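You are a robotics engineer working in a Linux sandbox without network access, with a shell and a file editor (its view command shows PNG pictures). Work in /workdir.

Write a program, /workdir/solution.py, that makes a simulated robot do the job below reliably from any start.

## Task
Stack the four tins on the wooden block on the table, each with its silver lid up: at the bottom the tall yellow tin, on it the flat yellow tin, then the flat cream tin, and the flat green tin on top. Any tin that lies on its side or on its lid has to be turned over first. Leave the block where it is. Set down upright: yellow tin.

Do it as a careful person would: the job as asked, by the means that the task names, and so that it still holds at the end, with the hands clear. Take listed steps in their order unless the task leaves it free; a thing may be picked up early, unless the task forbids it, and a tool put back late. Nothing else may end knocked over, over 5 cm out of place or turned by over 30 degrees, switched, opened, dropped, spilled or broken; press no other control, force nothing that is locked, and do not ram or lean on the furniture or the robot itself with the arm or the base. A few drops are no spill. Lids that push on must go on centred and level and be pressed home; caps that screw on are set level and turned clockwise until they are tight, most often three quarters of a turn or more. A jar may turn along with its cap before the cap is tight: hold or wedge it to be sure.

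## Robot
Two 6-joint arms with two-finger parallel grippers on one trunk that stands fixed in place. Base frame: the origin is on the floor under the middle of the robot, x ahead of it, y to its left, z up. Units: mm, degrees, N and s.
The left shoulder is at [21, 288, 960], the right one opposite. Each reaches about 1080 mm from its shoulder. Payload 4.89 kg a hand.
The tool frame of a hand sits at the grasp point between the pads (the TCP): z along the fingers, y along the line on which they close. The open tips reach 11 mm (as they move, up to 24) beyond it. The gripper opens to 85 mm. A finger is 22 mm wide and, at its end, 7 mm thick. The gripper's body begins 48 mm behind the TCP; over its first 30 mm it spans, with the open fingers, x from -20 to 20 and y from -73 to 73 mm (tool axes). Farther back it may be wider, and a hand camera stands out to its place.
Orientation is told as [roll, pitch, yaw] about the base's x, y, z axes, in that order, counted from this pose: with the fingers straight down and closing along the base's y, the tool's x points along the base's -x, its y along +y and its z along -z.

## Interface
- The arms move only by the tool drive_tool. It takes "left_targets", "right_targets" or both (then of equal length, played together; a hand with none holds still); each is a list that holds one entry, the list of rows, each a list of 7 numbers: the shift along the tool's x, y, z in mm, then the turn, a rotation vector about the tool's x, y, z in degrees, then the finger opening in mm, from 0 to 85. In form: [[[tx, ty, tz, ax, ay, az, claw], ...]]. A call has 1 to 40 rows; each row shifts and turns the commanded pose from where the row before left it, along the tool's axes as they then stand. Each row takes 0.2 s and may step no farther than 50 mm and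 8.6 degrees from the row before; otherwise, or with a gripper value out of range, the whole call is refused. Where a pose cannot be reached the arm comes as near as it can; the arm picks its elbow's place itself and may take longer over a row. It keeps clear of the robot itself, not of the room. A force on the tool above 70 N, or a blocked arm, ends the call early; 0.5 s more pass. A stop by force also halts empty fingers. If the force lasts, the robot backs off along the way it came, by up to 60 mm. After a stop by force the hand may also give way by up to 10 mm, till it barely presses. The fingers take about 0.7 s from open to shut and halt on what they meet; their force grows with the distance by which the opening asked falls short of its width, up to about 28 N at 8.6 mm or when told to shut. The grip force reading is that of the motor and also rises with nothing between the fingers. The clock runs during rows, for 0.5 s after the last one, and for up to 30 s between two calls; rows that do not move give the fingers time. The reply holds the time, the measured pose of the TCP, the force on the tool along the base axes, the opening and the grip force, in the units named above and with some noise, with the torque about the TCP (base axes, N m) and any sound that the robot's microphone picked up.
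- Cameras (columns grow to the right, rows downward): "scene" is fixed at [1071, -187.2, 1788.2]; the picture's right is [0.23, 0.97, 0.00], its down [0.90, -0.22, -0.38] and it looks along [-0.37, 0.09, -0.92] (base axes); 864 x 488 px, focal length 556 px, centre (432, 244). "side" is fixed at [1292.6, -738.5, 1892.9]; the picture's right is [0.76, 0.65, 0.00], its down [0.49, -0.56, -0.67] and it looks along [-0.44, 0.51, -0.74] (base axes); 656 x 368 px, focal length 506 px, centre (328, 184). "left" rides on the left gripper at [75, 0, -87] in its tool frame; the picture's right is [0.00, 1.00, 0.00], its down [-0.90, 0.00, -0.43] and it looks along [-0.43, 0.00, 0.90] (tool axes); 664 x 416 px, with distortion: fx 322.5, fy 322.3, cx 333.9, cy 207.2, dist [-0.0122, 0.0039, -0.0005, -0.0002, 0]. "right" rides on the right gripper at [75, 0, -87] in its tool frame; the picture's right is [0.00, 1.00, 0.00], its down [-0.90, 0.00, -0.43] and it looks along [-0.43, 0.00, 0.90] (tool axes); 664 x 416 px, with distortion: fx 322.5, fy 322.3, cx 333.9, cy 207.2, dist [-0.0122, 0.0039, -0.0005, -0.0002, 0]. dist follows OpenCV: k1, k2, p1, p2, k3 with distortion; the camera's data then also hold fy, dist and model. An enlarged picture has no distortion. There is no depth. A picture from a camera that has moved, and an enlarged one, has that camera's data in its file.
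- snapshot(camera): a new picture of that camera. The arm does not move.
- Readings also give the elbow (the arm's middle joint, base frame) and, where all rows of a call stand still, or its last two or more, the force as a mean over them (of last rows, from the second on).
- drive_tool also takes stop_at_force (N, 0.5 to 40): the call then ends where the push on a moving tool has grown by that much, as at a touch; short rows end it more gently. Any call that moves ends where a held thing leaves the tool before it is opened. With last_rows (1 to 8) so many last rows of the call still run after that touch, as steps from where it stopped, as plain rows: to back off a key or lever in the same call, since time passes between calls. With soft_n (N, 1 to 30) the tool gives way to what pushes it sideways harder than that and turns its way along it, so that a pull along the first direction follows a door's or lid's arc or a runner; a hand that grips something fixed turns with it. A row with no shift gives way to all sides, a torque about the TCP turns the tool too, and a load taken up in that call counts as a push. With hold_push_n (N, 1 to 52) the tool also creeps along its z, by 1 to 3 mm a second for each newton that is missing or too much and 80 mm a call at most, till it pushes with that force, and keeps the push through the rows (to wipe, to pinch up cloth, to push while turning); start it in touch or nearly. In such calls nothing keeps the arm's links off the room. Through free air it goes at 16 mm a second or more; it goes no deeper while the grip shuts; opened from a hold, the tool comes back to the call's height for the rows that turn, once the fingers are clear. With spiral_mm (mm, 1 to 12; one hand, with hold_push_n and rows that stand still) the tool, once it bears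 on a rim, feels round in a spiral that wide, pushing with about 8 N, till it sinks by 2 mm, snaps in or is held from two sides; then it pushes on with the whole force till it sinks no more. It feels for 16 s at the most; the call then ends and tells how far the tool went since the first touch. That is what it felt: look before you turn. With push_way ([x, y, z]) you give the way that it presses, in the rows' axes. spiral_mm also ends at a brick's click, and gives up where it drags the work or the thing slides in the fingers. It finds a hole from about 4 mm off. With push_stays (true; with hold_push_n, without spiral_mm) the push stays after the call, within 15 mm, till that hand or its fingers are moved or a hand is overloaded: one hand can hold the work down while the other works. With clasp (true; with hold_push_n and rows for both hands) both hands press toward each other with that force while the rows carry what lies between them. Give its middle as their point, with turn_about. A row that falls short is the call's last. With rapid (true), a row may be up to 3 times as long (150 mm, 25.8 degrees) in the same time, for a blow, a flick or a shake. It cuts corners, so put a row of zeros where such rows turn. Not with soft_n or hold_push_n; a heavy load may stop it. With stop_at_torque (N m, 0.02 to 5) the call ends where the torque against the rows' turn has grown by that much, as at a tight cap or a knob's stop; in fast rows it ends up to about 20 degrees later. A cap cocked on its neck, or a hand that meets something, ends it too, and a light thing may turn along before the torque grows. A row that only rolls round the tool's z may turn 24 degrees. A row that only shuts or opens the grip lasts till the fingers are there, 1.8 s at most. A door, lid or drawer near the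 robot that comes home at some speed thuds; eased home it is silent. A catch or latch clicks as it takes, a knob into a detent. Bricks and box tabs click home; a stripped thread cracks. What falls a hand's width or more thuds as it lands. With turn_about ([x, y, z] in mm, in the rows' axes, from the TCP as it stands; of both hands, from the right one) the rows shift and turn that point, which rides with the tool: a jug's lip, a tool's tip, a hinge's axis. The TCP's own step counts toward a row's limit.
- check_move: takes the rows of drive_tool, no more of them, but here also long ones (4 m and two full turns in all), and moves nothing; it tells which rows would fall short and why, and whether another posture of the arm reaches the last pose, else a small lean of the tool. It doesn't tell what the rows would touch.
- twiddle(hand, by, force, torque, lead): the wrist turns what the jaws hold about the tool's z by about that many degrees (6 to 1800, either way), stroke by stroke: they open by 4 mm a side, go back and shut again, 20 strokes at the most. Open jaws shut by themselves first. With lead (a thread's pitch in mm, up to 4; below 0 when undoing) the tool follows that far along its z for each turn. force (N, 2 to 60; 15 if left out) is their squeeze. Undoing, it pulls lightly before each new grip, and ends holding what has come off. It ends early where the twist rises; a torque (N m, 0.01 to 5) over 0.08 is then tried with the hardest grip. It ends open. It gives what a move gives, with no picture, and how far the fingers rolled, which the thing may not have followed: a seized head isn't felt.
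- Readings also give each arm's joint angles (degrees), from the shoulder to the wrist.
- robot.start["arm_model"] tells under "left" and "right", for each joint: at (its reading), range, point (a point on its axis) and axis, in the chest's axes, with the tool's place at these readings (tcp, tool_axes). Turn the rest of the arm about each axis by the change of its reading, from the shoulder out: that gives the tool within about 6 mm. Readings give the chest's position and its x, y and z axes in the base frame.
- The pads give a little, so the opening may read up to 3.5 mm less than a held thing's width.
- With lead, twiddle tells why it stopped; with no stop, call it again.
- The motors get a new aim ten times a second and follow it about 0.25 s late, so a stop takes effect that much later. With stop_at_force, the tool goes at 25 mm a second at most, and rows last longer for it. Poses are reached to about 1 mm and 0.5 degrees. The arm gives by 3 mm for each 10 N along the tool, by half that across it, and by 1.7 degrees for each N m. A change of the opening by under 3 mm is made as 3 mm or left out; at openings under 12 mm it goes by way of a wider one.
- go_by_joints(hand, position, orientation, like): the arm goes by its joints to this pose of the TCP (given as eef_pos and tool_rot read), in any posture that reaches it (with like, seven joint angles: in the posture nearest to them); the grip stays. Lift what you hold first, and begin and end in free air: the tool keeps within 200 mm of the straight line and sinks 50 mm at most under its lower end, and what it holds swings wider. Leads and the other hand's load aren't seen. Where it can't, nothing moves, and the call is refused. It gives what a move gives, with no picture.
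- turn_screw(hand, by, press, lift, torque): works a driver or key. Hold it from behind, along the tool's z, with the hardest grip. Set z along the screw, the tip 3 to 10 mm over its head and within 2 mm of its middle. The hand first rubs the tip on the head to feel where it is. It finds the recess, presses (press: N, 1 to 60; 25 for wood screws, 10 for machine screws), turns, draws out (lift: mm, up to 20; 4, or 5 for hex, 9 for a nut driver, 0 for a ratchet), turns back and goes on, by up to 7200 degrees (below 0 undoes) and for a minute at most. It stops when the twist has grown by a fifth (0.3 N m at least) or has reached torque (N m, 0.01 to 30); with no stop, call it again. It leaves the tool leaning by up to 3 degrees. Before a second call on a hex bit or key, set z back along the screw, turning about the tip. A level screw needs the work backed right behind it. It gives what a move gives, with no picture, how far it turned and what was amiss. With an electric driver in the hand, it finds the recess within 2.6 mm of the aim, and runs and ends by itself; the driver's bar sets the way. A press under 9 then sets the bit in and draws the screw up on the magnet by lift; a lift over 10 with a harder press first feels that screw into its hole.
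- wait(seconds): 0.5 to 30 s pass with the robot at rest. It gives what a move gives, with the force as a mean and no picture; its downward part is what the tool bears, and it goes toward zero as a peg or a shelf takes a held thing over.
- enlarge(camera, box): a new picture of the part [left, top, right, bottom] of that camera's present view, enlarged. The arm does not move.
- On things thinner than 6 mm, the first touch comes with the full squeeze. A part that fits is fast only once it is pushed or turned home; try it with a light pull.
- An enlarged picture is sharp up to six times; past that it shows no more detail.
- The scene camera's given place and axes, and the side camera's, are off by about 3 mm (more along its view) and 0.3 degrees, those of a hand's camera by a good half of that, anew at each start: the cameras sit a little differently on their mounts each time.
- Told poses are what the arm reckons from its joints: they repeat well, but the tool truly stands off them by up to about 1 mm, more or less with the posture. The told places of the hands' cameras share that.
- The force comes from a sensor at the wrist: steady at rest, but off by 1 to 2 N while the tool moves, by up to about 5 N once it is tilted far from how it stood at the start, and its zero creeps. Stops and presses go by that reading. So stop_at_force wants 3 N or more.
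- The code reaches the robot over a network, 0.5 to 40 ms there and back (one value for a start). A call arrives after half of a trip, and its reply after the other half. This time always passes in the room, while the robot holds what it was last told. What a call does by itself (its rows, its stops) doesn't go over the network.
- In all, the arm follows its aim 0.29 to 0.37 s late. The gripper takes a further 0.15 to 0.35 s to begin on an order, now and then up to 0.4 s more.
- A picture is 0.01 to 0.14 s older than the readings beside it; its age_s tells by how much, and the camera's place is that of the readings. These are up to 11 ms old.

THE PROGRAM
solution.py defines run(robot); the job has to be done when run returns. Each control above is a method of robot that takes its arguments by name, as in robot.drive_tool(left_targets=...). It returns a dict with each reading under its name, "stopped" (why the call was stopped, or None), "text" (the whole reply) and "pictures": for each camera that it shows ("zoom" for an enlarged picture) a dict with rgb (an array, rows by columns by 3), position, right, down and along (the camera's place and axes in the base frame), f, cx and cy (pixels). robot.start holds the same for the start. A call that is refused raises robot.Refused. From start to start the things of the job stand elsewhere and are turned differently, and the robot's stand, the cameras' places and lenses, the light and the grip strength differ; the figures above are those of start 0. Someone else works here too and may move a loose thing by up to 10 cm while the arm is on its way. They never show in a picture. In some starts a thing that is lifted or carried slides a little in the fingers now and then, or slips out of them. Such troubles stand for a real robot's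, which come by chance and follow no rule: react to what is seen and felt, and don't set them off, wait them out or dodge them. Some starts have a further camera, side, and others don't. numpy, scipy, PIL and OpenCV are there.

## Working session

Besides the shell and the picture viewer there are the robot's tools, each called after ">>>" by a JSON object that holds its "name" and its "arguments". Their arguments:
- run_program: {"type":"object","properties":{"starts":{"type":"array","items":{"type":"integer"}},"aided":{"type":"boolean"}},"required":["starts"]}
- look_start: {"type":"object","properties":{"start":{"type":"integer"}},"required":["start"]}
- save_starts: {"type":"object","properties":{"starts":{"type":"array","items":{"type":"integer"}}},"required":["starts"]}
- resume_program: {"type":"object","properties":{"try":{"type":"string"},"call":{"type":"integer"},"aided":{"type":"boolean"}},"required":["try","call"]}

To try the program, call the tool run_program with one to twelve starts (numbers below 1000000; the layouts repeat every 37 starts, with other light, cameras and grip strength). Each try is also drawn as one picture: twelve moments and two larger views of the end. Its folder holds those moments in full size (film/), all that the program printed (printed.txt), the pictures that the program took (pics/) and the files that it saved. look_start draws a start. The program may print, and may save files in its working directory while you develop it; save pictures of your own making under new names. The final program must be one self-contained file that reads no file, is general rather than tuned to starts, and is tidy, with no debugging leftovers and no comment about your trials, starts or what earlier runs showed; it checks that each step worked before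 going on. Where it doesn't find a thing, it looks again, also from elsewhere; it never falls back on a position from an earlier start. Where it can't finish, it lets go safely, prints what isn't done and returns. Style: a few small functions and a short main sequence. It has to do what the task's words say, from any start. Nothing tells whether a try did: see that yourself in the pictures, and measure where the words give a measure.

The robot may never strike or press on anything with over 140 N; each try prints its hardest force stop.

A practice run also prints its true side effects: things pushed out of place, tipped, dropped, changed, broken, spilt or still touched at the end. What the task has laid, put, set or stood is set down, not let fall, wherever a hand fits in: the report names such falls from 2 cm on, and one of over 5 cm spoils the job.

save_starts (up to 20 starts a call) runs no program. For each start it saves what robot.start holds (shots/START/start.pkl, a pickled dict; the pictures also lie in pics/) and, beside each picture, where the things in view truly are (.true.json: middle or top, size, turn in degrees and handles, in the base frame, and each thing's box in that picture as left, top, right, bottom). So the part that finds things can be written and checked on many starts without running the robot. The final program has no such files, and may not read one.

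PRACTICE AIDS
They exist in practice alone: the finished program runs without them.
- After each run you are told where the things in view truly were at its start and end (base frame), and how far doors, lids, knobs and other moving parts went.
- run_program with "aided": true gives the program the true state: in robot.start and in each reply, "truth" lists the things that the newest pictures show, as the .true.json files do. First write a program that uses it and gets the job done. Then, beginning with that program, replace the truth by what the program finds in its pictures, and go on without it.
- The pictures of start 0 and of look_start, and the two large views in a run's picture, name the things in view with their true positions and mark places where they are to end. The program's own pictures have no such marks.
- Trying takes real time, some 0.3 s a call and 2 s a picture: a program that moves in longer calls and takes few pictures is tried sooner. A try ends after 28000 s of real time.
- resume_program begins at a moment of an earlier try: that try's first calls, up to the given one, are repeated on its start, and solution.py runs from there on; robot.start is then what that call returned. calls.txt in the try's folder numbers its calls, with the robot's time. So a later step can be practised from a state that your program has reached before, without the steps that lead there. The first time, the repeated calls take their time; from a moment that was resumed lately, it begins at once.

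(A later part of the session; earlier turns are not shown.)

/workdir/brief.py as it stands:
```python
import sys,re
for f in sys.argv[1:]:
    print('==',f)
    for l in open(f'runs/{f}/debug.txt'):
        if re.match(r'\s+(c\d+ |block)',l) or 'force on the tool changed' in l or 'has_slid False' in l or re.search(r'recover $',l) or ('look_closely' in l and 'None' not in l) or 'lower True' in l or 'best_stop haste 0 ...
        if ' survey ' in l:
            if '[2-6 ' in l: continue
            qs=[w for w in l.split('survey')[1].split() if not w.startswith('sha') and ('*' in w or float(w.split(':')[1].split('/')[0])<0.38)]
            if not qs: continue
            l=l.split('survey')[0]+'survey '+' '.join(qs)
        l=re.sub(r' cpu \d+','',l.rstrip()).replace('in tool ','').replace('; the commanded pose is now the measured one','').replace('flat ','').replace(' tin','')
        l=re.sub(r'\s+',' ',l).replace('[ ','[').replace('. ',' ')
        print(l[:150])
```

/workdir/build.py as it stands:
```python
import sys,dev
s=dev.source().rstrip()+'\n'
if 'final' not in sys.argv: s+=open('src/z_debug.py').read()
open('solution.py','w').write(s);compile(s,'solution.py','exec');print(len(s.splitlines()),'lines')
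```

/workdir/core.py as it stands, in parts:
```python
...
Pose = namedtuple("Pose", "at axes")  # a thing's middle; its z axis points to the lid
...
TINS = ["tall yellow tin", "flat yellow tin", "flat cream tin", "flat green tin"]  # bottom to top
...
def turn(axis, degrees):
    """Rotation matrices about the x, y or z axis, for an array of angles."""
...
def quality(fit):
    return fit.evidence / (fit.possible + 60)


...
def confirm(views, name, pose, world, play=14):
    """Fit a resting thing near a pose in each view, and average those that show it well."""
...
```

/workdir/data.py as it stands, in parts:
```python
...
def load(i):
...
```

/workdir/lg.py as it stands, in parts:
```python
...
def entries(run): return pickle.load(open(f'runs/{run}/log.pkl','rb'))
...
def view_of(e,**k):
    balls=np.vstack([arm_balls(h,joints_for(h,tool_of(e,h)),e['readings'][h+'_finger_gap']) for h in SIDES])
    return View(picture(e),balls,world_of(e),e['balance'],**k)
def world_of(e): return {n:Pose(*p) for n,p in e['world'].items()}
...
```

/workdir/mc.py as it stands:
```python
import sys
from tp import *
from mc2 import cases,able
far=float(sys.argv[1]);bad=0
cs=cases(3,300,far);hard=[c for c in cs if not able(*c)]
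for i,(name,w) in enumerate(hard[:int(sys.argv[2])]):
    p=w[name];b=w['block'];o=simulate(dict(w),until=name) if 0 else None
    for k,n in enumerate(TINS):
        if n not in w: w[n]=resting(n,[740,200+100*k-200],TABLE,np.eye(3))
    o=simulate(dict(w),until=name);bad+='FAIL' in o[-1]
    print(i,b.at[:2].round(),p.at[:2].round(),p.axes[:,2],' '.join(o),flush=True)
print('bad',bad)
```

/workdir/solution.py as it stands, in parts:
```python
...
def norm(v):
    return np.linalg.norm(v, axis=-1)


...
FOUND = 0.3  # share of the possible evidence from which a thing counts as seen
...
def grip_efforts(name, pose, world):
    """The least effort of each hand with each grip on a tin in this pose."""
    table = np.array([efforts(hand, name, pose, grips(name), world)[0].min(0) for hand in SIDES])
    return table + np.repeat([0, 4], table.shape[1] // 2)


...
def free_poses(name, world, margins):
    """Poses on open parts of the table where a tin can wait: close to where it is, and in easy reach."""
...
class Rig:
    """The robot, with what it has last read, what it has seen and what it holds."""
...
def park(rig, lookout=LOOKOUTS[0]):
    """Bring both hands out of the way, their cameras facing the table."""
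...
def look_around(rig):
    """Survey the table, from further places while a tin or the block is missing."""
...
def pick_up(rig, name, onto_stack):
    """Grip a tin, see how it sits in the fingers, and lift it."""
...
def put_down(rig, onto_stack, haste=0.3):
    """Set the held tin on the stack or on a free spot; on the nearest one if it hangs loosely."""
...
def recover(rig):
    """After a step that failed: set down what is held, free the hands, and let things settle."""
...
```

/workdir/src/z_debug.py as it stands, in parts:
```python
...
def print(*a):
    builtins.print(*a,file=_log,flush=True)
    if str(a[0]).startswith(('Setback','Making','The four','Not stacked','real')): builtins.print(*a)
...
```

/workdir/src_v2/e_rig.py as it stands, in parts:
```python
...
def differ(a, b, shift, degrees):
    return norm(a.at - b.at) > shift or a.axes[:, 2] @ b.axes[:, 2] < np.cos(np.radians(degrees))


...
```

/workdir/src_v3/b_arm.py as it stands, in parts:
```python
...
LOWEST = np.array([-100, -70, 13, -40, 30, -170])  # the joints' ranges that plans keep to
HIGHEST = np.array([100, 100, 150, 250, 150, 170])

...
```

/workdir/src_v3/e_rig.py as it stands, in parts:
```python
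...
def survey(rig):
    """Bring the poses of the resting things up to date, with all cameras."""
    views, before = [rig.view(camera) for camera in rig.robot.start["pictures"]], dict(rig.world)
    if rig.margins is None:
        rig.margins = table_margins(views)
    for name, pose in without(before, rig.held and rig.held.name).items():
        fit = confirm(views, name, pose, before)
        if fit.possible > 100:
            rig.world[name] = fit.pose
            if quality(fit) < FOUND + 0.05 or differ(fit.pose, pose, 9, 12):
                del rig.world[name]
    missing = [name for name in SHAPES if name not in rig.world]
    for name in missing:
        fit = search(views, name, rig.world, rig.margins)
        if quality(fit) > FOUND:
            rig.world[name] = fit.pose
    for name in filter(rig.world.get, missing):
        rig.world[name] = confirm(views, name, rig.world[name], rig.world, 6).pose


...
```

```bash
cd /workdir && export OMP_NUM_THREADS=1 && (python3 tp.py $(seq 0 19) | paste - - > o1.txt; cat o1.txt) && sed -i 's/HIGHEST = np.array(\[100, 100, 150, 250, 150, 170\])/HIGHEST = np.array([100, 100, 150, 250, 140, 170])/' src/b_arm.py && python3 tp.py $(seq 0 19) | paste - - > o2.txt; echo; diff <(cut -f2 o1.txt) <(cut -f2 o2.txt) | grep '^>' ; cat mc.py
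```

```text
0 22s	ty:r-45 fy:r-15 fc:rF>L fc:r-45>U fc:r-15 fg:l-45>U fg:r-15
1 23s	ty:l-30 fy:r-15 fc:l-45>U fc:r-15 fg:lF>L fg:l-45>U fg:r-15
2 28s	ty:l-30 fy:r-30 fc:lF>L fc:l-45>U fc:r-30 fg:l60>U fg:r-30
3 23s	ty:r-30 fy:r-30 fc:l-90>L fc:r-45>U fc:r-30 fg:l-45>U fg:r-30
4 24s	ty:l-30 fy:r0 fc:l-45>U fc:r-15 fg:lF>L fg:r-45>U fg:r-15
5 22s	ty:r-30 fy:r-15 fc:l-90>L fc:r-45>U fc:r-30 fg:l-45>U fg:r-30
6 17s	ty:r-15 fy:r0 fc:l-45>U fc:r0 fg:l60>U fg:l-15
7 21s	ty:l-45 fy:r0 fc:l-45>U fc:r-15 fg:lF>L fg:l-45>U fg:r-15
8 22s	ty:l-15 fy:r0 fc:l-45>U fc:r0 fg:l120>L fg:l-45>U fg:r-15
9 21s	ty:l-30 fy:r0 fc:l60s>U fc:r-15 fg:lF>L fg:l-45>U fg:r-15
10 22s	ty:l-30 fy:r0 fc:lF>L fc:l-45>U fc:r0 fg:l-45>U fg:r-15
11 18s	ty:l-15 fy:r0 fc:l-45>U fc:r0 fg:l60>U fg:l-15
12 23s	ty:l-15 fy:r-15 fc:l90>L fc:l-45>U fc:l0 fg:l105>L fg:l-45>U fg:l-15
13 21s	ty:l-15 fy:r0 fc:r-45>U fc:l0 fg:l-105>L fg:l-45>U fg:l-15
14 20s	ty:l-30 fy:r-15 fc:l120>L fc:l-45>U fc:r-15 fg:l60>U fg:r-15
15 19s	ty:l-30 fy:r-15 fc:lF>L fc:l-45>U fc:l-15 fg:l60>U fg:r-15
16 17s	ty:l-30 fy:r-30 fc:l-45s>U fc:r-30 fg:r60s>U fg:r-45
17 20s	ty:l-45 fy:r-45 fc:lF>L fc:l-45>U fc:r-45 fg:l-45>U fg:r-45
18 20s	ty:r-45 fy:r-15 fc:r-45>U fc:r-15 fg:l-105>L fg:l-45>U fg:r-15
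19 21s	ty:l-30 fy:r-30 fc:l60>U fc:r-30 fg:lF>L fg:l-45>U fg:r-30
Still running in the background as job /tmp/bash_jobs.1000/c4b6803ef4f7 (pid 4360).
```

```bash
cd /workdir && tail -n +21 /tmp/bash_jobs.1000/c4b6803ef4f7/stdout; cat /tmp/bash_jobs.1000/c4b6803ef4f7/stderr; grep -c FAIL o2.txt; grep HIGHEST src/b_arm.py | head -1
```

```text
> ty:l-30 fy:r-30 fc:lF>L fc:r-45>U fc:r-30 fg:l60>U fg:r-30
> ty:l-15 fy:r0 fc:l-45>U fc:r0 fg:l120>L fg:r-45>U fg:r-15
> ty:l-30 fy:r0 fc:lF>L fc:r-45>U fc:r0 fg:l-45>U fg:r-15
> ty:l-30 fy:r-15 fc:l120>L fc:r-45>U fc:r-15 fg:l60>U fg:r-15
import sys
from tp import *
from mc2 import cases,able
far=float(sys.argv[1]);bad=0
cs=cases(3,300,far);hard=[c for c in cs if not able(*c)]
for i,(name,w) in enumerate(hard[:int(sys.argv[2])]):
    p=w[name];b=w['block'];o=simulate(dict(w),until=name) if 0 else None
    for k,n in enumerate(TINS):
        if n not in w: w[n]=resting(n,[740,200+100*k-200],TABLE,np.eye(3))
    o=simulate(dict(w),until=name);bad+='FAIL' in o[-1]
    print(i,b.at[:2].round(),p.at[:2].round(),p.axes[:,2],' '.join(o),flush=True)
print('bad',bad)
0
HIGHEST = np.array([100, 100, 150, 250, 140, 170])
```

```bash
cd /workdir && for r in runs/01[012]_*; do echo -n "$r: "; grep -o "survey.*" $r/debug.txt | grep -o "blo\*\?:[-0-9.]*" | sed 's/blo//' | tr '\n' ' '; echo; done; ls shots | tr '\n' ' '; for i in $(seq 0 19); do ls shots/$i/pics | grep -c side.png; done | tr '\n' ' '
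```

```text
runs/010_start0: 
runs/010_start1: 
runs/010_start2: 
runs/010_start3: 
runs/011_start1: :0.69 *:0.69 :0.60 :0.60 :0.60 :0.61 :0.61 :0.61 :0.60 :0.61 :0.61 
runs/011_start4: :0.63 *:0.63 :0.59 :0.58 :0.59 :0.58 :0.59 :0.59 :0.59 :0.59 
runs/011_start6: :0.68 *:0.68 :0.63 :0.64 :0.64 :0.63 :0.63 
runs/011_start7: :0.72 *:0.72 :0.62 :0.64 :0.62 :0.62 :0.63 :0.63 :0.61 
runs/011_start8: :0.76 *:0.76 :0.66 :0.67 :0.67 :0.67 :0.67 :0.65 :0.67 :0.67 :0.67 :0.65 
runs/011_start9: :0.71 *:0.71 :0.65 :0.66 :0.64 :0.64 :0.65 :0.65 :0.65 :0.65 :0.65 
runs/012_start10: :0.75 *:0.74 :0.75 :0.75 :0.75 :0.74 :0.75 :0.75 :0.75 :0.74 :0.75 :0.76 :0.72 *:0.72 :0.74 :0.63 :0.64 :0.63 :0.64 :0.64 :0.64 :0.64 :0.64 :0.65 
runs/012_start12: :0.75 *:0.75 :0.75 :0.66 :0.64 :0.66 :0.66 :0.63 :0.66 :0.66 :0.66 :0.66 :0.38 *:0.38 :0.69 :0.64 :0.65 :0.65 :0.65 :0.64 
runs/012_start13: :0.75 *:0.75 :0.75 :0.75 :0.75 :0.75 :0.75 :0.76 :0.62 :0.64 :0.34 *:0.34 :0.63 
runs/012_start14: :0.75 *:0.75 :0.74 :0.64 :0.43 *:0.43 :0.65 :0.66 :0.66 :0.67 :0.67 :0.67 :0.68 :0.65 
0 1 10 11 12 13 14 15 16 17 18 19 2 3 37 370 37000 37001 37002 37003 37004 37005 37006 37007 37008 37009 37010 37011 37012 37013 37014 37015 37016 37017 37018 37019 371 372 373 374 375 376 377 378 379 38 380 381 382 383 384 385 386 387 388 389 39 4 40 41 42 43 44 45 46 47 48 49 5 50 51 52 53 54 55 56 6 7 8 9 1 1 1 1 1 1 1 1 1 1 1 1 1 1 1 1 1 1 1 1 grep: runs/010_start0/debug.txt: No such file or directory
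grep: runs/010_start1/debug.txt: No such file or directory
grep: runs/010_start2/debug.txt: No such file or directory
grep: runs/010_start3/debug.txt: No such file or directory
```

```bash
cd /workdir && for d in shots/*; do [ -z "$(ls $d/pics | grep side.png)" ] && echo -n "$d "; done; echo; python3 build.py
```

```text
1056 lines
```

>>> {"name": "run_program", "arguments": {"starts": [11,15,16,17,18,19], "aided": true}}

```text
start 11: the program ran to its end; ended at 309 s after 160 calls; force stops 0; side effects: none; picture: runs/015_start11/film.png
truly, at the start (base frame, mm): flints tin middle [727.0, 237.0, 810.0], turned 113.0 degrees; spoon rest block middle [747.0, -10.0, 780.0], turned 60.0 degrees; thyme tin middle [630.0, -151.0, 785.0], turned -72.0 degrees; sage tin middle [664.0, 219.0, 793.0], turned 112.0 degrees; mint tin middle [789.0, 257.0, 792.0], turned 114.0 degrees
truly, at the end (base frame, mm): flints tin middle [748.0, -10.0, 850.0], turned 83.0 degrees; spoon rest block middle [747.0, -10.0, 780.0], turned 60.0 degrees; thyme tin middle [749.0, -10.0, 925.0], turned -72.0 degrees; sage tin middle [750.0, -10.0, 975.0], turned -111.0 degrees; mint tin middle [750.0, -10.0, 1025.0], turned -50.0 degrees
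truly, parts that move: table leaf turns from 0 (shut) to 88 (open) degrees: -0 at the start, -0 to -0 on the way, -0 at the end
The four tins are stacked on the block.
real 659 cpu 59 robot 308.5 calls 160

start 15: the program ran to its end; ended at 366 s after 187 calls; force stops 0; side effects: none; picture: runs/015_start15/film.png
truly, at the start (base frame, mm): flints tin middle [982.0, 260.0, 810.0], turned -163.0 degrees; spoon rest block middle [797.0, -43.0, 780.0], turned 56.0 degrees; thyme tin middle [972.0, -283.0, 785.0], turned -55.0 degrees; sage tin middle [1006.0, 200.0, 793.0], turned -164.0 degrees; mint tin middle [980.0, 327.0, 793.0], turned -163.0 degrees
truly, at the end (base frame, mm): flints tin middle [796.0, -43.0, 850.0], turned -149.0 degrees; spoon rest block middle [797.0, -43.0, 780.0], turned 56.0 degrees; thyme tin middle [798.0, -42.0, 925.0], turned -40.0 degrees; sage tin middle [799.0, -42.0, 975.0], turned -166.0 degrees; mint tin middle [799.0, -43.0, 1025.0], turned -29.0 degrees
truly, parts that move: table leaf turns from 0 (shut) to 88 (open) degrees: -0 at the start, -0 to -0 on the way, -0 at the end
The four tins are stacked on the block.
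real 789 cpu 67 robot 365.3 calls 187

start 16: the program ran to its end; ended at 368 s after 186 calls; force stops 0; side effects: none; picture: runs/015_start16/film.png
truly, at the start (base frame, mm): flints tin middle [919.0, 178.0, 810.0], turned -15.0 degrees; spoon rest block middle [961.0, -5.0, 780.0], turned -135.0 degrees; thyme tin middle [905.0, -307.0, 785.0], turned -21.0 degrees; sage tin middle [925.0, 243.0, 793.0], turned -15.0 degrees; mint tin middle [907.0, 115.0, 793.0], turned -16.0 degrees
truly, at the end (base frame, mm): flints tin middle [964.0, -9.0, 850.0], turned 16.0 degrees; spoon rest block middle [961.0, -5.0, 780.0], turned -135.0 degrees; thyme tin middle [964.0, -8.0, 925.0], turned 9.0 degrees; sage tin middle [963.0, -8.0, 975.0], turned -41.0 degrees; mint tin middle [962.0, -8.0, 1025.0], turned 64.0 degrees
truly, parts that move: table leaf turns from 0 (shut) to 88 (open) degrees: -0 at the start, -0 to -0 on the way, -0 at the end
Setback: the flat cream tin has slipped out of the fingers.
Setback: the flat green tin has slipped out of the fingers.
The four tins are stacked on the block.
real 788 cpu 69 robot 367.3 calls 186

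start 17: the program ran to its end; ended at 359 s after 183 calls; force stops 0; side effects: none; picture: runs/015_start17/film.png
truly, at the start (base frame, mm): flints tin middle [917.0, 279.0, 810.0], turned -65.0 degrees; spoon rest block middle [996.0, -9.0, 780.0], turned 4.0 degrees; thyme tin middle [958.0, -258.0, 785.0], turned -143.0 degrees; sage tin middle [977.0, 303.0, 793.0], turned -64.0 degrees; mint tin middle [864.0, 241.0, 793.0], turned -65.0 degrees
truly, at the end (base frame, mm): flints tin middle [993.0, -7.0, 850.0], turned -78.0 degrees; spoon rest block middle [996.0, -9.0, 780.0], turned 4.0 degrees; thyme tin middle [993.0, -7.0, 925.0], turned -128.0 degrees; sage tin middle [993.0, -8.0, 975.0], turned -64.0 degrees; mint tin middle [991.0, -9.0, 1025.0], turned 54.0 degrees
truly, parts that move: table leaf turns from 0 (shut) to 88 (open) degrees: -0 at the start, -0 to -0 on the way, -0 at the end
The four tins are stacked on the block.
real 828 cpu 66 robot 358.3 calls 183

start 18: the program ran to its end; ended at 532 s after 268 calls; force stops 0; side effects: none; picture: runs/015_start18/film.png
truly, at the start (base frame, mm): flints tin middle [917.0, 180.0, 810.0], turned 81.0 degrees; spoon rest block middle [928.0, -188.0, 780.0], turned -119.0 degrees; thyme tin middle [961.0, -370.0, 785.0], turned 122.0 degrees; sage tin middle [854.0, 185.0, 793.0], turned 80.0 degrees; mint tin middle [980.0, 165.0, 793.0], turned 81.0 degrees
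truly, at the end (base frame, mm): flints tin middle [929.0, -189.0, 850.0], turned 65.0 degrees; spoon rest block middle [928.0, -188.0, 780.0], turned -119.0 degrees; thyme tin middle [929.0, -189.0, 925.0], turned 159.0 degrees; sage tin middle [930.0, -190.0, 975.0], turned -43.0 degrees; mint tin middle [931.0, -189.0, 1025.0], turned 65.0 degrees
truly, parts that move: table leaf turns from 0 (shut) to 88 (open) degrees: -0 at the start, -0 to -0 on the way, -0 at the end
Setback: the flat yellow tin has slipped out of the fingers.
Setback: the flat yellow tin is no longer where it was.
Setback: the flat cream tin has slipped out of the fingers.
Setback: the flat green tin has slipped out of the fingers.
The four tins are stacked on the block.
real 1166 cpu 97 robot 531.3 calls 268

start 19: the program ran to its end; ended at 498 s after 247 calls; force stops 0; side effects: none; picture: runs/015_start19/film.png
truly, at the start (base frame, mm): flints tin middle [927.0, 179.0, 810.0], turned 35.0 degrees; spoon rest block middle [947.0, -63.0, 780.0], turned -82.0 degrees; thyme tin middle [731.0, -229.0, 785.0], turned -136.0 degrees; sage tin middle [894.0, 235.0, 792.0], turned 36.0 degrees; mint tin middle [972.0, 132.0, 793.0], turned 34.0 degrees
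truly, at the end (base frame, mm): flints tin middle [948.0, -63.0, 850.0], turned 33.0 degrees; spoon rest block middle [947.0, -63.0, 780.0], turned -82.0 degrees; thyme tin middle [947.0, -62.0, 925.0], turned -120.0 degrees; sage tin middle [947.0, -61.0, 975.0], turned 119.0 degrees; mint tin middle [947.0, -62.0, 1025.0], turned -152.0 degrees
truly, parts that move: table leaf turns from 0 (shut) to 88 (open) degrees: -0 at the start, -0 to -0 on the way, -0 at the end
Setback: the flat cream tin has slipped out of the fingers.
Setback: the flat cream tin has slipped out of the fingers.
Setback: the flat green tin has slipped out of the fingers.
Setback: the flat green tin has slipped out of the fingers.
Setback: the flat green tin has slipped out of the fingers.
The four tins are stacked on the block.
real 1035 cpu 97 robot 497.2 calls 247
```

```bash
cd /workdir && python3 brief.py runs/015_start16 runs/015_start18 runs/015_start19 | cut -c1-230 | head -130
```

```text
== runs/015_start16Traceback (most recent call last):
  File "/workdir/brief.py", line 4, in <module>
    for l in open(f'runs/{f}/debug.txt'):
             ~~~~^^^^^^^^^^^^^^^^^^^^^^^
FileNotFoundError: [Errno 2] No such file or directory: 'runs/runs/015_start16/debug.txt'
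```

View /workdir/runs/015_start19/film.png

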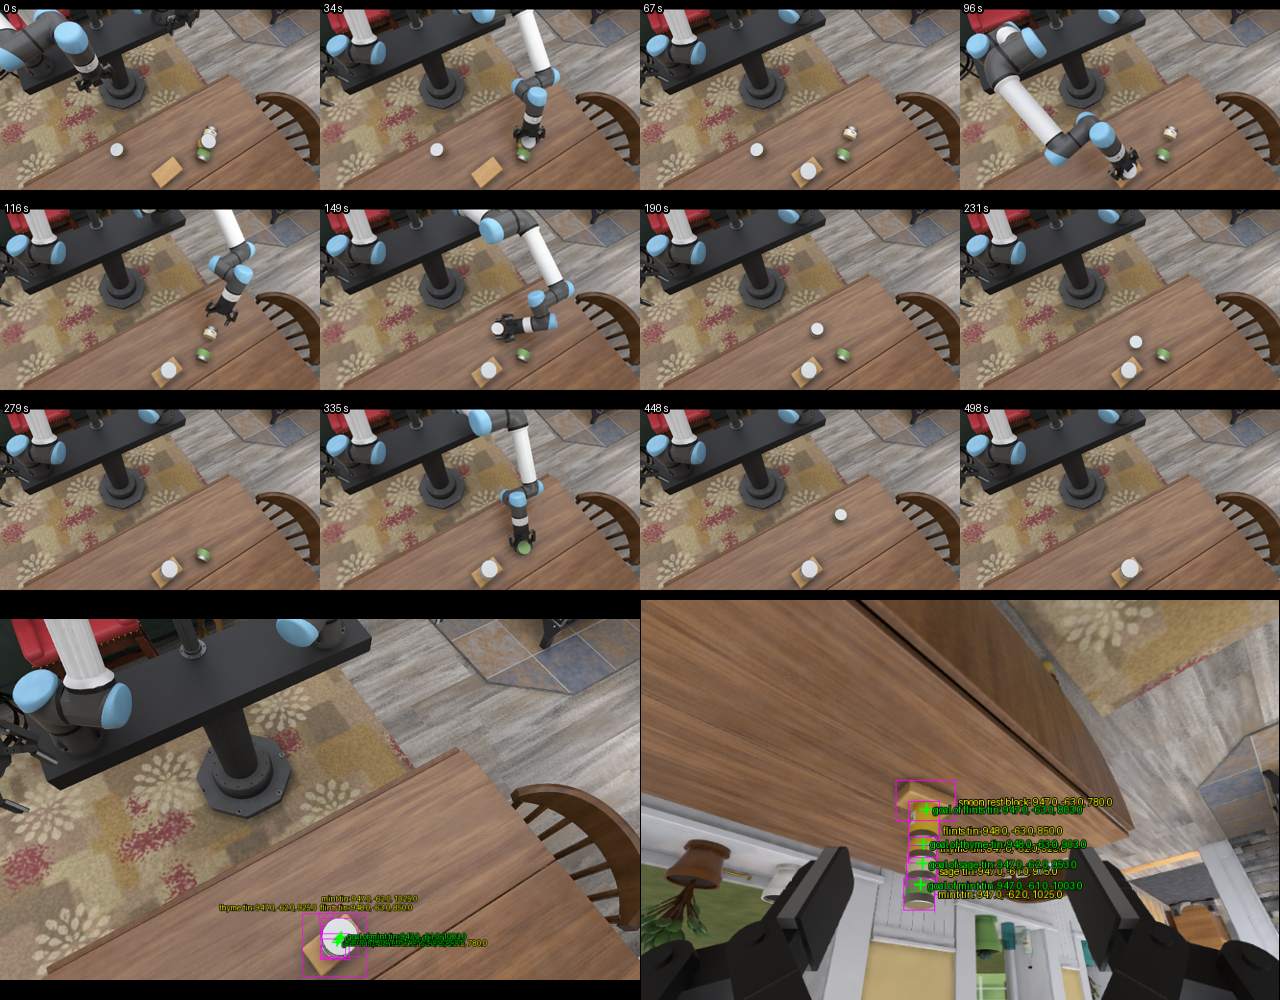

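```bash
cd /workdir && python3 brief.py 015_start16 015_start18 015_start19 | cut -c1-200 | head -150
```

```text
== 015_start16
 call 65 t=132.6 stopped in row 7 (left hand): the held thing left the tool {} [872.0, 266.7, 867.6] [-1.0, -0.9, 0.9] 54.1
Setback: the cream has slipped out of the fingers.
[69-73 t=146.2] survey cre*:0.61/2180
 call 106 t=213.2 stopped in row 6 (right hand): the held thing left the tool {} [901.1, 100.0, 837.9] [-0.1, 0.5, 0.4] 54.5
Setback: the green has slipped out of the fingers.
[110-114 t=226.3] survey gre*:0.58/1827
The fours are stacked on the block.
real 788 robot 367.3 calls 186
== 015_start18
 call 39 t=86.2 stopped in row 7 (right hand): the held thing left the tool {} [957.2, -370.8, 832.2] [-0.8, 0.5, 0.5] 54.7
Setback: the yellow has slipped out of the fingers.
[43-47 t=98.7] survey yel*:0.55/2096
[48-49 t=107.7] look_closely yellow yel:-0.09/479 None
Setback: the yellow is no longer where it was.
[53-57 t=119.5] survey yel:-0.16/1978 yel*:0.56/1906
[64-65 t=139.4] has_slid True q 0.54/0.11 of 303 [28.7 0 22.9] e=-45.1 gap 64.3 firm False fyel err[-5.3 -0.4 1.6] tilt 0/0
[57-65 t=139.4] pick_up yellow right [28.7 0 22.9] e=-45.1 gap 64.3 firm False q [-3 62 62 169 88 -2.]
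 best_stop haste 15 from [1001.7 -327.4 797.6] [0 -0 1.] -> [1010 -330 785.] [0 0 1.] q [-4 64 61 170 85 -5.]
[85-86 t=183.1] has_slid True q 0.51/0.39 of 311 [-4.1 -0.6 10 ] e=17.2 gap 65.3 firm True fyel err[-0.4 1.1 2.3] tilt 2/0
[111-112 t=237.9] has_slid True q 0.50/0.23 of 307 [8.6 0.1 9 ] e=-42.2 gap 65.3 firm True fcre err[-0.9 -0.9 2.4] tilt 78/76
 call 115 t=245.1 stopped in row 5 (right hand): the held thing left the tool {} [805.6, 142.8, 857.3] [0.3, -1.4, -0.7] 54.4
Setback: the cream has slipped out of the fingers.
[119-123 t=258.2] survey cre*:0.67/2459
[130-131 t=279.9] has_slid True q 0.52/0.09 of 371 [14.6 0.5 23.9] e=-29.0 gap 65.3 firm True fcre err[-3.9 -1.8 1.4] tilt 1/0
 call 158 t=330.7 stopped in row 11 (left hand): the held thing left the tool {} [901.2, 175.9, 850.4] [0.5, 0.0, -0.5] 54.4
Setback: the green has slipped out of the fingers.
[162-166 t=344.0] survey gre*:0.68/2457
[173-174 t=363.9] has_slid True q 0.50/0.22 of 264 [-4.2 -0.1 19.1] e=-120.1 gap 50.0 firm False fgre err[-0.9 0.7 0.7] tilt 90/89
[166-174 t=363.9] pick_up green left [-4.2 -0.1 19.1] e=-120.1 gap 50.0 firm False q [6 67 29 97 90 -58.]
 best_stop haste 15 from [924.1 186.7 814.7] [0.9 0.4 0 ] -> [920 190 793.] [0.9 0.4 0 ] q [6 67 34 101 90 -59.]
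[224-225 t=458.7] has_slid True q 0.51/0.04 of 295 [27.4 -0.8 10.9] e=-45.0 gap 63.9 firm False fgre err[-3.1 -1.3 0.3] tilt 0/0
[222-227 t=461.5] lower False off [-9.1 0.7 42 ]
 best_stop haste 15 from [750.9 240.7 827 ] [0 -0 1.] -> [750 240 785.] [0 0 1.] q [5 45 109 198 95 5.]
The fours are stacked on the block.
real 1166 robot 531.3 calls 268
== 015_start19
[13-14 t=40.8] has_slid True q 0.58/0.33 of 547 [18.8 -0.4 32.8] e=-30.1 gap 71.2 firm True tyel err[-1.3 0.3 -1.2] tilt 0/0
 call 88 t=177.1 stopped in row 7 (right hand): the held thing left the tool {} [792.3, 90.4, 833.8] [-0.4, -2.6, 1.5] 54.8
Setback: the cream has slipped out of the fingers.
[92-96 t=190.2] survey cre*:0.60/2575
 call 105 t=218.0 stopped in row 9 (right hand): the held thing left the tool {} [850.5, 48.5, 955.8] [0.1, -3.7, 1.8] 54.8
Setback: the cream has slipped out of the fingers.
[109-113 t=230.6] survey cre*:0.58/2544
 call 148 t=305.7 stopped in row 7 (left hand): the held thing left the tool {} [833.3, 202.0, 860.4] [-0.1, 0.2, 0.4] 37.6
Setback: the green has slipped out of the fingers.
[152-156 t=318.4] survey gre*:0.65/2562
 call 194 t=395.2 stopped in row 8 (left hand): the held thing left the tool {} [755.9, 246.1, 846.8] [0.0, -0.3, -0.6] 54.8
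Setback: the green has slipped out of the fingers.
[198-202 t=406.7] survey gre*:0.60/2597
[209-210 t=428.2] has_slid True q 0.52/0.12 of 372 [11.9 -1 21 ] e=-29.1 gap 66.0 firm True fgre err[1.2 -0.5 1 ] tilt 1/0
 call 213 t=434.7 stopped in row 4 (right hand): the held thing left the tool {} [827.9, 165.7, 996.8] [-0.5, -2.2, 1.4] 54.8
Setback: the green has slipped out of the fingers.
[217-221 t=447.6] survey gre*:0.60/2579
The fours are stacked on the block.
real 1035 robot 497.2 calls 247
```

```bash
cd /workdir && cat data.py; cat tv.py | head -60; cat show.py | head -40
```

```text
import json,glob,pickle,os,numpy as np
NAMES={'flints tin':'tall yellow tin','thyme tin':'flat yellow tin','sage tin':'flat cream tin','mint tin':'flat green tin','spoon rest block':'block','salt shaker':'shaker'}
def starts(): return sorted(int(x) for x in os.listdir('shots'))
def load(i):
    s=pickle.load(open(f'shots/{i}/start.pkl','rb'));T={}
    for f in glob.glob(f'shots/{i}/pics/*.true.json'):
        for t in json.load(open(f))['things']:
            if t['name'] in NAMES:T[NAMES[t['name']]]=t
    out={}
    for n,t in T.items():
        c=np.array(t['centre']);y=np.radians(t['yaw'])
        if n=='block':a=np.array([np.cos(y),np.sin(y),0])
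        elif t['tilt']<10:a=np.array([0,0,1.])
        else:
            a=np.array([-np.sin(y),np.cos(y),0]);a*=np.sign(a@(c-T['tall yellow tin']['centre']));a[2]=.03;a/=np.linalg.norm(a)
        out[n]=(c,a)
    return s,out
import sys,time,dev
C=dev.core()
from core import *
from data import load,starts
np.set_printoptions(precision=1,suppress=True,linewidth=200)
def draw(view,pic,world,scale=2):
    im=cv2.resize(np.ascontiguousarray(pic['rgb'][...,::-1]),None,fx=scale,fy=scale,interpolation=cv2.INTER_CUBIC)
    for n,p in world.items():
        pts,w=marks(view,n,p,world)
        for u,v in view.project(pts[norm(w[:,:2])>0]): cv2.circle(im,(int((u+.5)*scale),int((v+.5)*scale)),1,(255,0,255),-1)
    return im
if __name__=='__main__':
  cams=sys.argv[1].split(',')
  for i in (map(int,sys.argv[2:]) if sys.argv[2:] else starts()):
    s,T=load(i);t=time.time()
    views=[View(s['pictures'][c],np.zeros((0,4)),{}) for c in cams];world={};M=table_margins(views);line=f'{i:6d} x0={SEARCH_X[(M.reshape(len(SEARCH_X),-1)>0).any(1)][0]}'
    for n in SHAPES:
        f=search(views,n,world,M)
        if quality(f)>FOUND: world[n]=f.pose
        if n in T:
            a=f.pose.axes[:,0 if n=='block' else 2]@T[n][1];a=np.degrees(np.arccos(min(1,abs(a) if n=='block' else a)));e=norm(f.pose.at-T[n][0])
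            line+=f' | {n[5:8] if n!="block" else "blk"} q{quality(f):.2f} {e:4.1f} {a:3.0f}'+(' BAD' if e>15 or a>12 else '')
        else: line+=f' | q{quality(f):.2f} {f.pose.at}'
    print(line,'%.0fs'%(time.time()-t),flush=True)
    if len(sys.argv)==3: cv2.imwrite('v/a.png',np.vstack([cv2.copyMakeBorder(draw(v,s['pictures'][c],world),0,0,0,1728-2*v.maps.shape[1],0) for v,c in zip(views,cams)]))
import sys
from lg import *
run=sys.argv[1];ns=list(map(int,sys.argv[2:]));E={e['n']:e for e in entries(run)};tiles=[]
for n in ns:
    e=E[n];v=view_of(e);im=bgr(e);w=world_of(e)
    for name,p in w.items(): overlay(im,v,name,p,w)
    cv2.putText(im,f"{n} {e['cam']} {e['where'][-3:]}",(5,15),0,.45,(0,0,255),1)
    tiles.append(np.hstack([cv2.resize(im,(664,416)),cv2.resize(classes(v),(664,416))]))
cv2.imwrite('v/show.png',np.vstack(tiles))
```

```bash
cd /workdir && export OMP_NUM_THREADS=1 && cat lg.py && cat > fl.py <<'E'
import sys
from lg import *
for run in sys.argv[1:]:
    E=[e for e in entries(run) if any('survey'==w for w in e['where'])]
    groups=[];
    for e in E:
        if groups and e['n']==groups[-1][-1]['n']+1 and len(groups[-1])<4: groups[-1].append(e)
        else: groups.append([e])
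    res={}
    for g in groups[1:]:
        w=world_of(g[0]);views=[view_of(e) for e in g]
        for n in TINS:
            if n not in w: continue
            p=w[n];a=confirm(views,n,p,w)
            if quality(a)<.35: continue
            b=confirm(views,n,Pose(p.at,p.axes@turn('x',180)),w)
            kind=n[5:8]+('S' if p.at[2]>830 else 'U' if p.axes[2,2]>.9 else 'L')
            res.setdefault(kind,[]).append((quality(a),quality(b)))
    print(run,' '.join(f'{k}:{min(a for a,b in v):.2f}/{max(b for a,b in v):.2f}/{min(a-b for a,b in v):.2f}' for k,v in sorted(res.items())),flush=True)
E
timeout 550 python3 fl.py 015_start11 015_start15 015_start16 015_start17 015_start19 011_start4 011_start6
```

```text
import pickle,sys,dev
C=dev.core()
from core import *
from data import NAMES
np.set_printoptions(precision=1,suppress=True,linewidth=200)
def entries(run): return pickle.load(open(f'runs/{run}/log.pkl','rb'))
def picture(e): return dict(e['pic'],rgb=cv2.imdecode(e['jpg'],1))
def tool_of(e,h):
    r=e['readings'];return Pose(np.array(r[h+'_eef_pos']),Rotation.from_euler('xyz',r[h+'_tool_rot'],degrees=True).as_matrix()@DOWN)
def view_of(e,**k):
    balls=np.vstack([arm_balls(h,joints_for(h,tool_of(e,h)),e['readings'][h+'_finger_gap']) for h in SIDES])
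    return View(picture(e),balls,world_of(e),e['balance'],**k)
def world_of(e): return {n:Pose(*p) for n,p in e['world'].items()}
def truth_of(e): return {NAMES[t['name']]:t for t in e['truth'] or [] if t['name'] in NAMES}
PAL=np.float32([[40,60,100],[200,200,200],[255,100,255],[0,100,255],[0,255,255],[0,220,0]])
def classes(v): return (v.maps[...,2:]@PAL).clip(0,255).astype('u1')
def edges(v): return np.dstack([norm(v.maps[...,:2])*255]*3).clip(0,255).astype('u1')
def overlay(im,v,name,pose,world,col=(255,0,255)):
    pts,w=marks(v,name,pose,world)
    for u,x in v.project(pts[norm(w[:,:2])>0]): cv2.circle(im,(int(u+.5),int(x+.5)),2,col,-1)
    return im
def bgr(e): return np.ascontiguousarray(picture(e)['rgb'][...,::-1])
015_start11 creL:0.49/0.31/0.18 creS:0.44/0.35/0.11 creU:0.50/0.36/0.14 greL:0.57/0.31/0.26 greS:0.52/0.22/0.30 greU:0.50/0.18/0.32 yelS:0.49/0.47/0.12 yelU:0.55/0.27/0.27
015_start15 creL:0.52/0.32/0.20 creS:0.53/0.43/0.12 creU:0.63/0.43/0.21 greL:0.62/0.30/0.33 greS:0.57/0.26/0.31 greU:0.61/0.29/0.32 yelS:0.48/0.42/0.09 yelU:0.52/0.26/0.25
015_start16 creL:0.53/0.30/0.23 creS:0.51/0.39/0.13 greL:0.60/0.30/0.30 greS:0.62/0.24/0.38 greU:0.62/0.25/0.36 yelS:0.46/0.44/0.15 yelU:0.60/0.26/0.34
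015_start17 creL:0.44/0.30/0.17 creS:0.52/0.39/0.16 creU:0.61/0.40/0.21 greL:0.58/0.29/0.30 greS:0.59/0.26/0.33 greU:0.60/0.29/0.31 yelS:0.40/0.40/0.11 yelU:0.52/0.23/0.28
015_start19 creL:0.53/0.31/0.23 creS:0.56/0.44/0.13 creU:0.59/0.40/0.20 greL:0.47/0.32/0.29 greS:0.61/0.28/0.33 yelS:0.47/0.47/0.14 yelU:0.60/0.27/0.32
011_start4 creL:0.55/0.29/0.26 creS:0.55/0.41/0.16 creU:0.63/0.39/0.25 greL:0.64/0.28/0.38 greS:0.61/0.25/0.36 greU:0.59/0.25/0.34 yelS:0.47/0.51/0.14 yelU:0.55/0.20/0.34
011_start6 creL:0.54/0.32/0.22 creS:0.51/0.38/0.14 greL:0.62/0.31/0.31 greS:0.55/0.18/0.36 greU:0.54/0.22/0.32 yelS:0.55/0.51/0.12 yelU:0.57/0.28/0.29
```

```bash
cd /workdir && cp -r src src_v4 && python3 - <<'E'
p='src/e_rig.py';s=open(p).read()
old='''        fit = confirm(views, name, pose, before)
        if fit.possible > 100:
            rig.world[name] = fit.pose
            if quality(fit) < FOUND + 0.05 or differ(fit.pose, pose, 9, 12):
                del rig.world[name]
'''
new='''        fit = confirm(views, name, pose, before)
        overturned = confirm(views, name, Pose(pose.at, pose.axes @ turn("x", 180)), before)
        if fit.possible > 100:
            rig.world[name] = fit.pose
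            if quality(fit) < max(FOUND + 0.05, quality(overturned) - 0.05) or differ(fit.pose, pose, 9, 12):
                del rig.world[name]
'''
assert old in s
open(p,'w').write(s.replace(old,new))
E
python3 build.py final && (python3 -m pyflakes solution.py 2>&1 | head); awk 'length>118{print FILENAME": "FNR": "length}' solution.py; python3 - <<'E'
import ast,re
s=open('/workdir/solution.py').read();t=ast.parse(s)
names=[n.name for n in ast.walk(t) if isinstance(n,(ast.FunctionDef,ast.ClassDef))]+[x.id for n in t.body if isinstance(n,ast.Assign) for tt in n.targets for x in ast.walk(tt) if isinstance(x,ast.Name)]
print([n for n in names if len(re.findall(r'\b'+n+r'\b',s))<2], len(names))
print(sorted(((n.end_lineno-n.lineno+1,n.name) for n in ast.walk(t) if isinstance(n,ast.FunctionDef)),reverse=True)[:8])
print(re.findall(r'.*(?:open\(|truth|pickle|debug|TODO).*',s))
E
python3 - <<'E'
import pickle,glob,numpy as np,json
v=set();z=set()
for f in glob.glob('/workdir/shots/*/start.pkl'):
    s=pickle.load(open(f,'rb'));v.add((tuple(np.round(s['chest position'])+0),tuple(np.round(s['arm_model']['left']['joints'][0]['point'])) if 'joints' in s['arm_model']['left'] else None))
for f in glob.glob('/workdir/shots/*/pics/*.true.json'):
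    for t in json.load(open(f))['things']: z.add((t['name'],round(t['centre'][2]),tuple(t.get('size',[]))))
print(v);print(sorted(z))
E
```

```text
977 lines
python3.13: No module named pyflakes
[] 124
[(28, 'path_to'), (23, 'run'), (21, 'search'), (20, 'refine'), (19, 'survey'), (18, 'stops'), (17, 'next_move'), (17, 'marks')]
[]
{((np.float64(0.0), np.float64(0.0), np.float64(960.0)), None)}
[('flints tin', 810, (72.0, 72.0, 100.0)), ('mint tin', 792, (66.0, 66.0, 50.0)), ('mint tin', 793, (66.0, 66.0, 50.0)), ('sage tin', 792, (66.0, 66.0, 50.0)), ('sage tin', 793, (66.0, 66.0, 50.0)), ('spoon rest block', 780, (140.0, 80.0, 40.0)), ('thyme tin', 785, (66.0, 66.0, 50.0))]
```

```bash
cd /workdir && cat > scen2.py <<'E'

# ======== scenario set-up
def _flip(rig,name):
    global stops
    real=stops
    def fake(n,world,m,onto):
        poses=free_poses(n,world,m);to_come=[0 if p.axes[2,2]<-.9 else 100 for p in poses]
        table=np.array([grip_efforts(n,p,world) for p in poses])
        for _ in range(3):
            onward=(table+np.reshape(to_come,(-1,1,1))).min(0)
            to_come=np.minimum(to_come,6+(table+onward).min((1,2)))
        return poses,to_come,onward
    for _ in range(7):
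        try:
            look_around(rig)
            if rig.world[name].axes[2,2]<-.9: break
            stops=fake;pick_up(rig,name,False);put_down(rig,False);stops=real
        except Trouble as e:
            stops=real;print('Setback in set-up',e);recover(rig)
    stops=real;print('Making',name,rig.world[name].axes[:,2])
T,Y,C,G=TINS
_main=_run
def _run(robot):
    rig=Rig(robot);robot.rig=rig;look_around(rig);b=rig.world['block'].at
    key=min(SCEN,key=lambda k:norm(np.array(k)-b[:2]))
    for n in SCEN[key]: _flip(rig,n)
    park(rig);print('Making a fresh start')
    robot.start=dict(rig.readings,pictures={c:0 for c in robot.start['pictures']})
    _main(robot)
SCEN={(747,-10):[C,G],(797,-43):[T,Y]}
E
python3 build.py && cat scen2.py >> solution.py && python3 -c "compile(open('solution.py').read(),'s','exec')"
```

```text
1057 lines
```

>>> {"name": "run_program", "arguments": {"starts": [48,52], "aided": true}}

```text
start 48: the program ran to its end; ended at 700 s after 366 calls; force stops 0; side effects: none; picture: runs/016_start48/film.png
truly, at the start (base frame, mm): flints tin middle [727.0, 237.0, 810.0], turned 113.0 degrees; spoon rest block middle [747.0, -10.0, 780.0], turned 60.0 degrees; thyme tin middle [630.0, -151.0, 785.0], turned -72.0 degrees; sage tin middle [664.0, 219.0, 793.0], turned 112.0 degrees; mint tin middle [789.0, 257.0, 792.0], turned 114.0 degrees
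truly, at the end (base frame, mm): flints tin middle [748.0, -12.0, 850.0], turned 86.0 degrees; spoon rest block middle [747.0, -10.0, 780.0], turned 61.0 degrees; thyme tin middle [749.0, -12.0, 925.0], turned -68.0 degrees; sage tin middle [749.0, -12.0, 975.0], turned -111.0 degrees; mint tin middle [750.0, -13.0, 1025.0], turned -160.0 degrees
truly, parts that move: table leaf turns from 0 (shut) to 88 (open) degrees: -0 at the start, -0 to -0 on the way, -0 at the end
Making flat cream tin [-0. -0. -1.]
Setback in set-up the flat green tin has slipped out of the fingers
Setback in set-up the flat green tin is no longer where it was
Making flat green tin [-0. -0. -1.]
Making a fresh start
The four tins are stacked on the block.
real 1472 cpu 126 robot 699.3 calls 366

start 52: the program ran to its end; ended at 1328 s after 672 calls; force stops 0; side effects: mint tin on the floor; picture: runs/016_start52/film.png
truly, at the start (base frame, mm): flints tin middle [982.0, 260.0, 810.0], turned -163.0 degrees; spoon rest block middle [797.0, -43.0, 780.0], turned 56.0 degrees; thyme tin middle [972.0, -283.0, 785.0], turned -55.0 degrees; sage tin middle [1006.0, 200.0, 793.0], turned -164.0 degrees; mint tin middle [980.0, 327.0, 793.0], turned -163.0 degrees
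truly, at the end (base frame, mm): flints tin middle [798.0, -44.0, 850.0], turned 89.0 degrees; spoon rest block middle [797.0, -43.0, 780.0], turned 56.0 degrees; thyme tin middle [799.0, -43.0, 925.0], turned 8.0 degrees; sage tin middle [798.0, -44.0, 975.0], turned -172.0 degrees; mint tin middle [127.0, -347.0, 30.0], turned 31.0 degrees
truly, parts that move: table leaf turns from 0 (shut) to 88 (open) degrees: -0 at the start, -0 to -0 on the way, -0 at the end
Setback in set-up the tall yellow tin has slipped out of the fingers
Setback in set-up there is no way to take the tall yellow tin where it has to go
Setback in set-up there is no way to take the tall yellow tin where it has to go
Setback in set-up there is no way to take the tall yellow tin where it has to go
Setback in set-up there is no way to take the tall yellow tin where it has to go
Setback in set-up there is no way to take the tall yellow tin where it has to go
Setback in set-up there is no way to take the tall yellow tin where it has to go
Making tall yellow tin [ 1. -0. -0.]
Setback in set-up the flat yellow tin has slipped out of the fingers
Making flat yellow tin [ 0.  0. -1.]
Making a fresh start
Setback: the tall yellow tin has slipped out of the fingers.
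Setback: the flat green tin has slipped out of the fingers.
Setback: the flat green tin is not to be seen.
Setback: the flat green tin is not to be seen.
Setback: the flat green tin is not to be seen.
Setback: the flat green tin is not to be seen.
Setback: the flat green tin is not to be seen.
Setback: the flat green tin is not to be seen.
Setback: the flat green tin is not to be seen.
Setback: the flat green tin is not to be seen.
Setback: the flat green tin is not to be seen.
Not stacked: flat green tin
real 2768 cpu 333 robot 1328.0 calls 672
```

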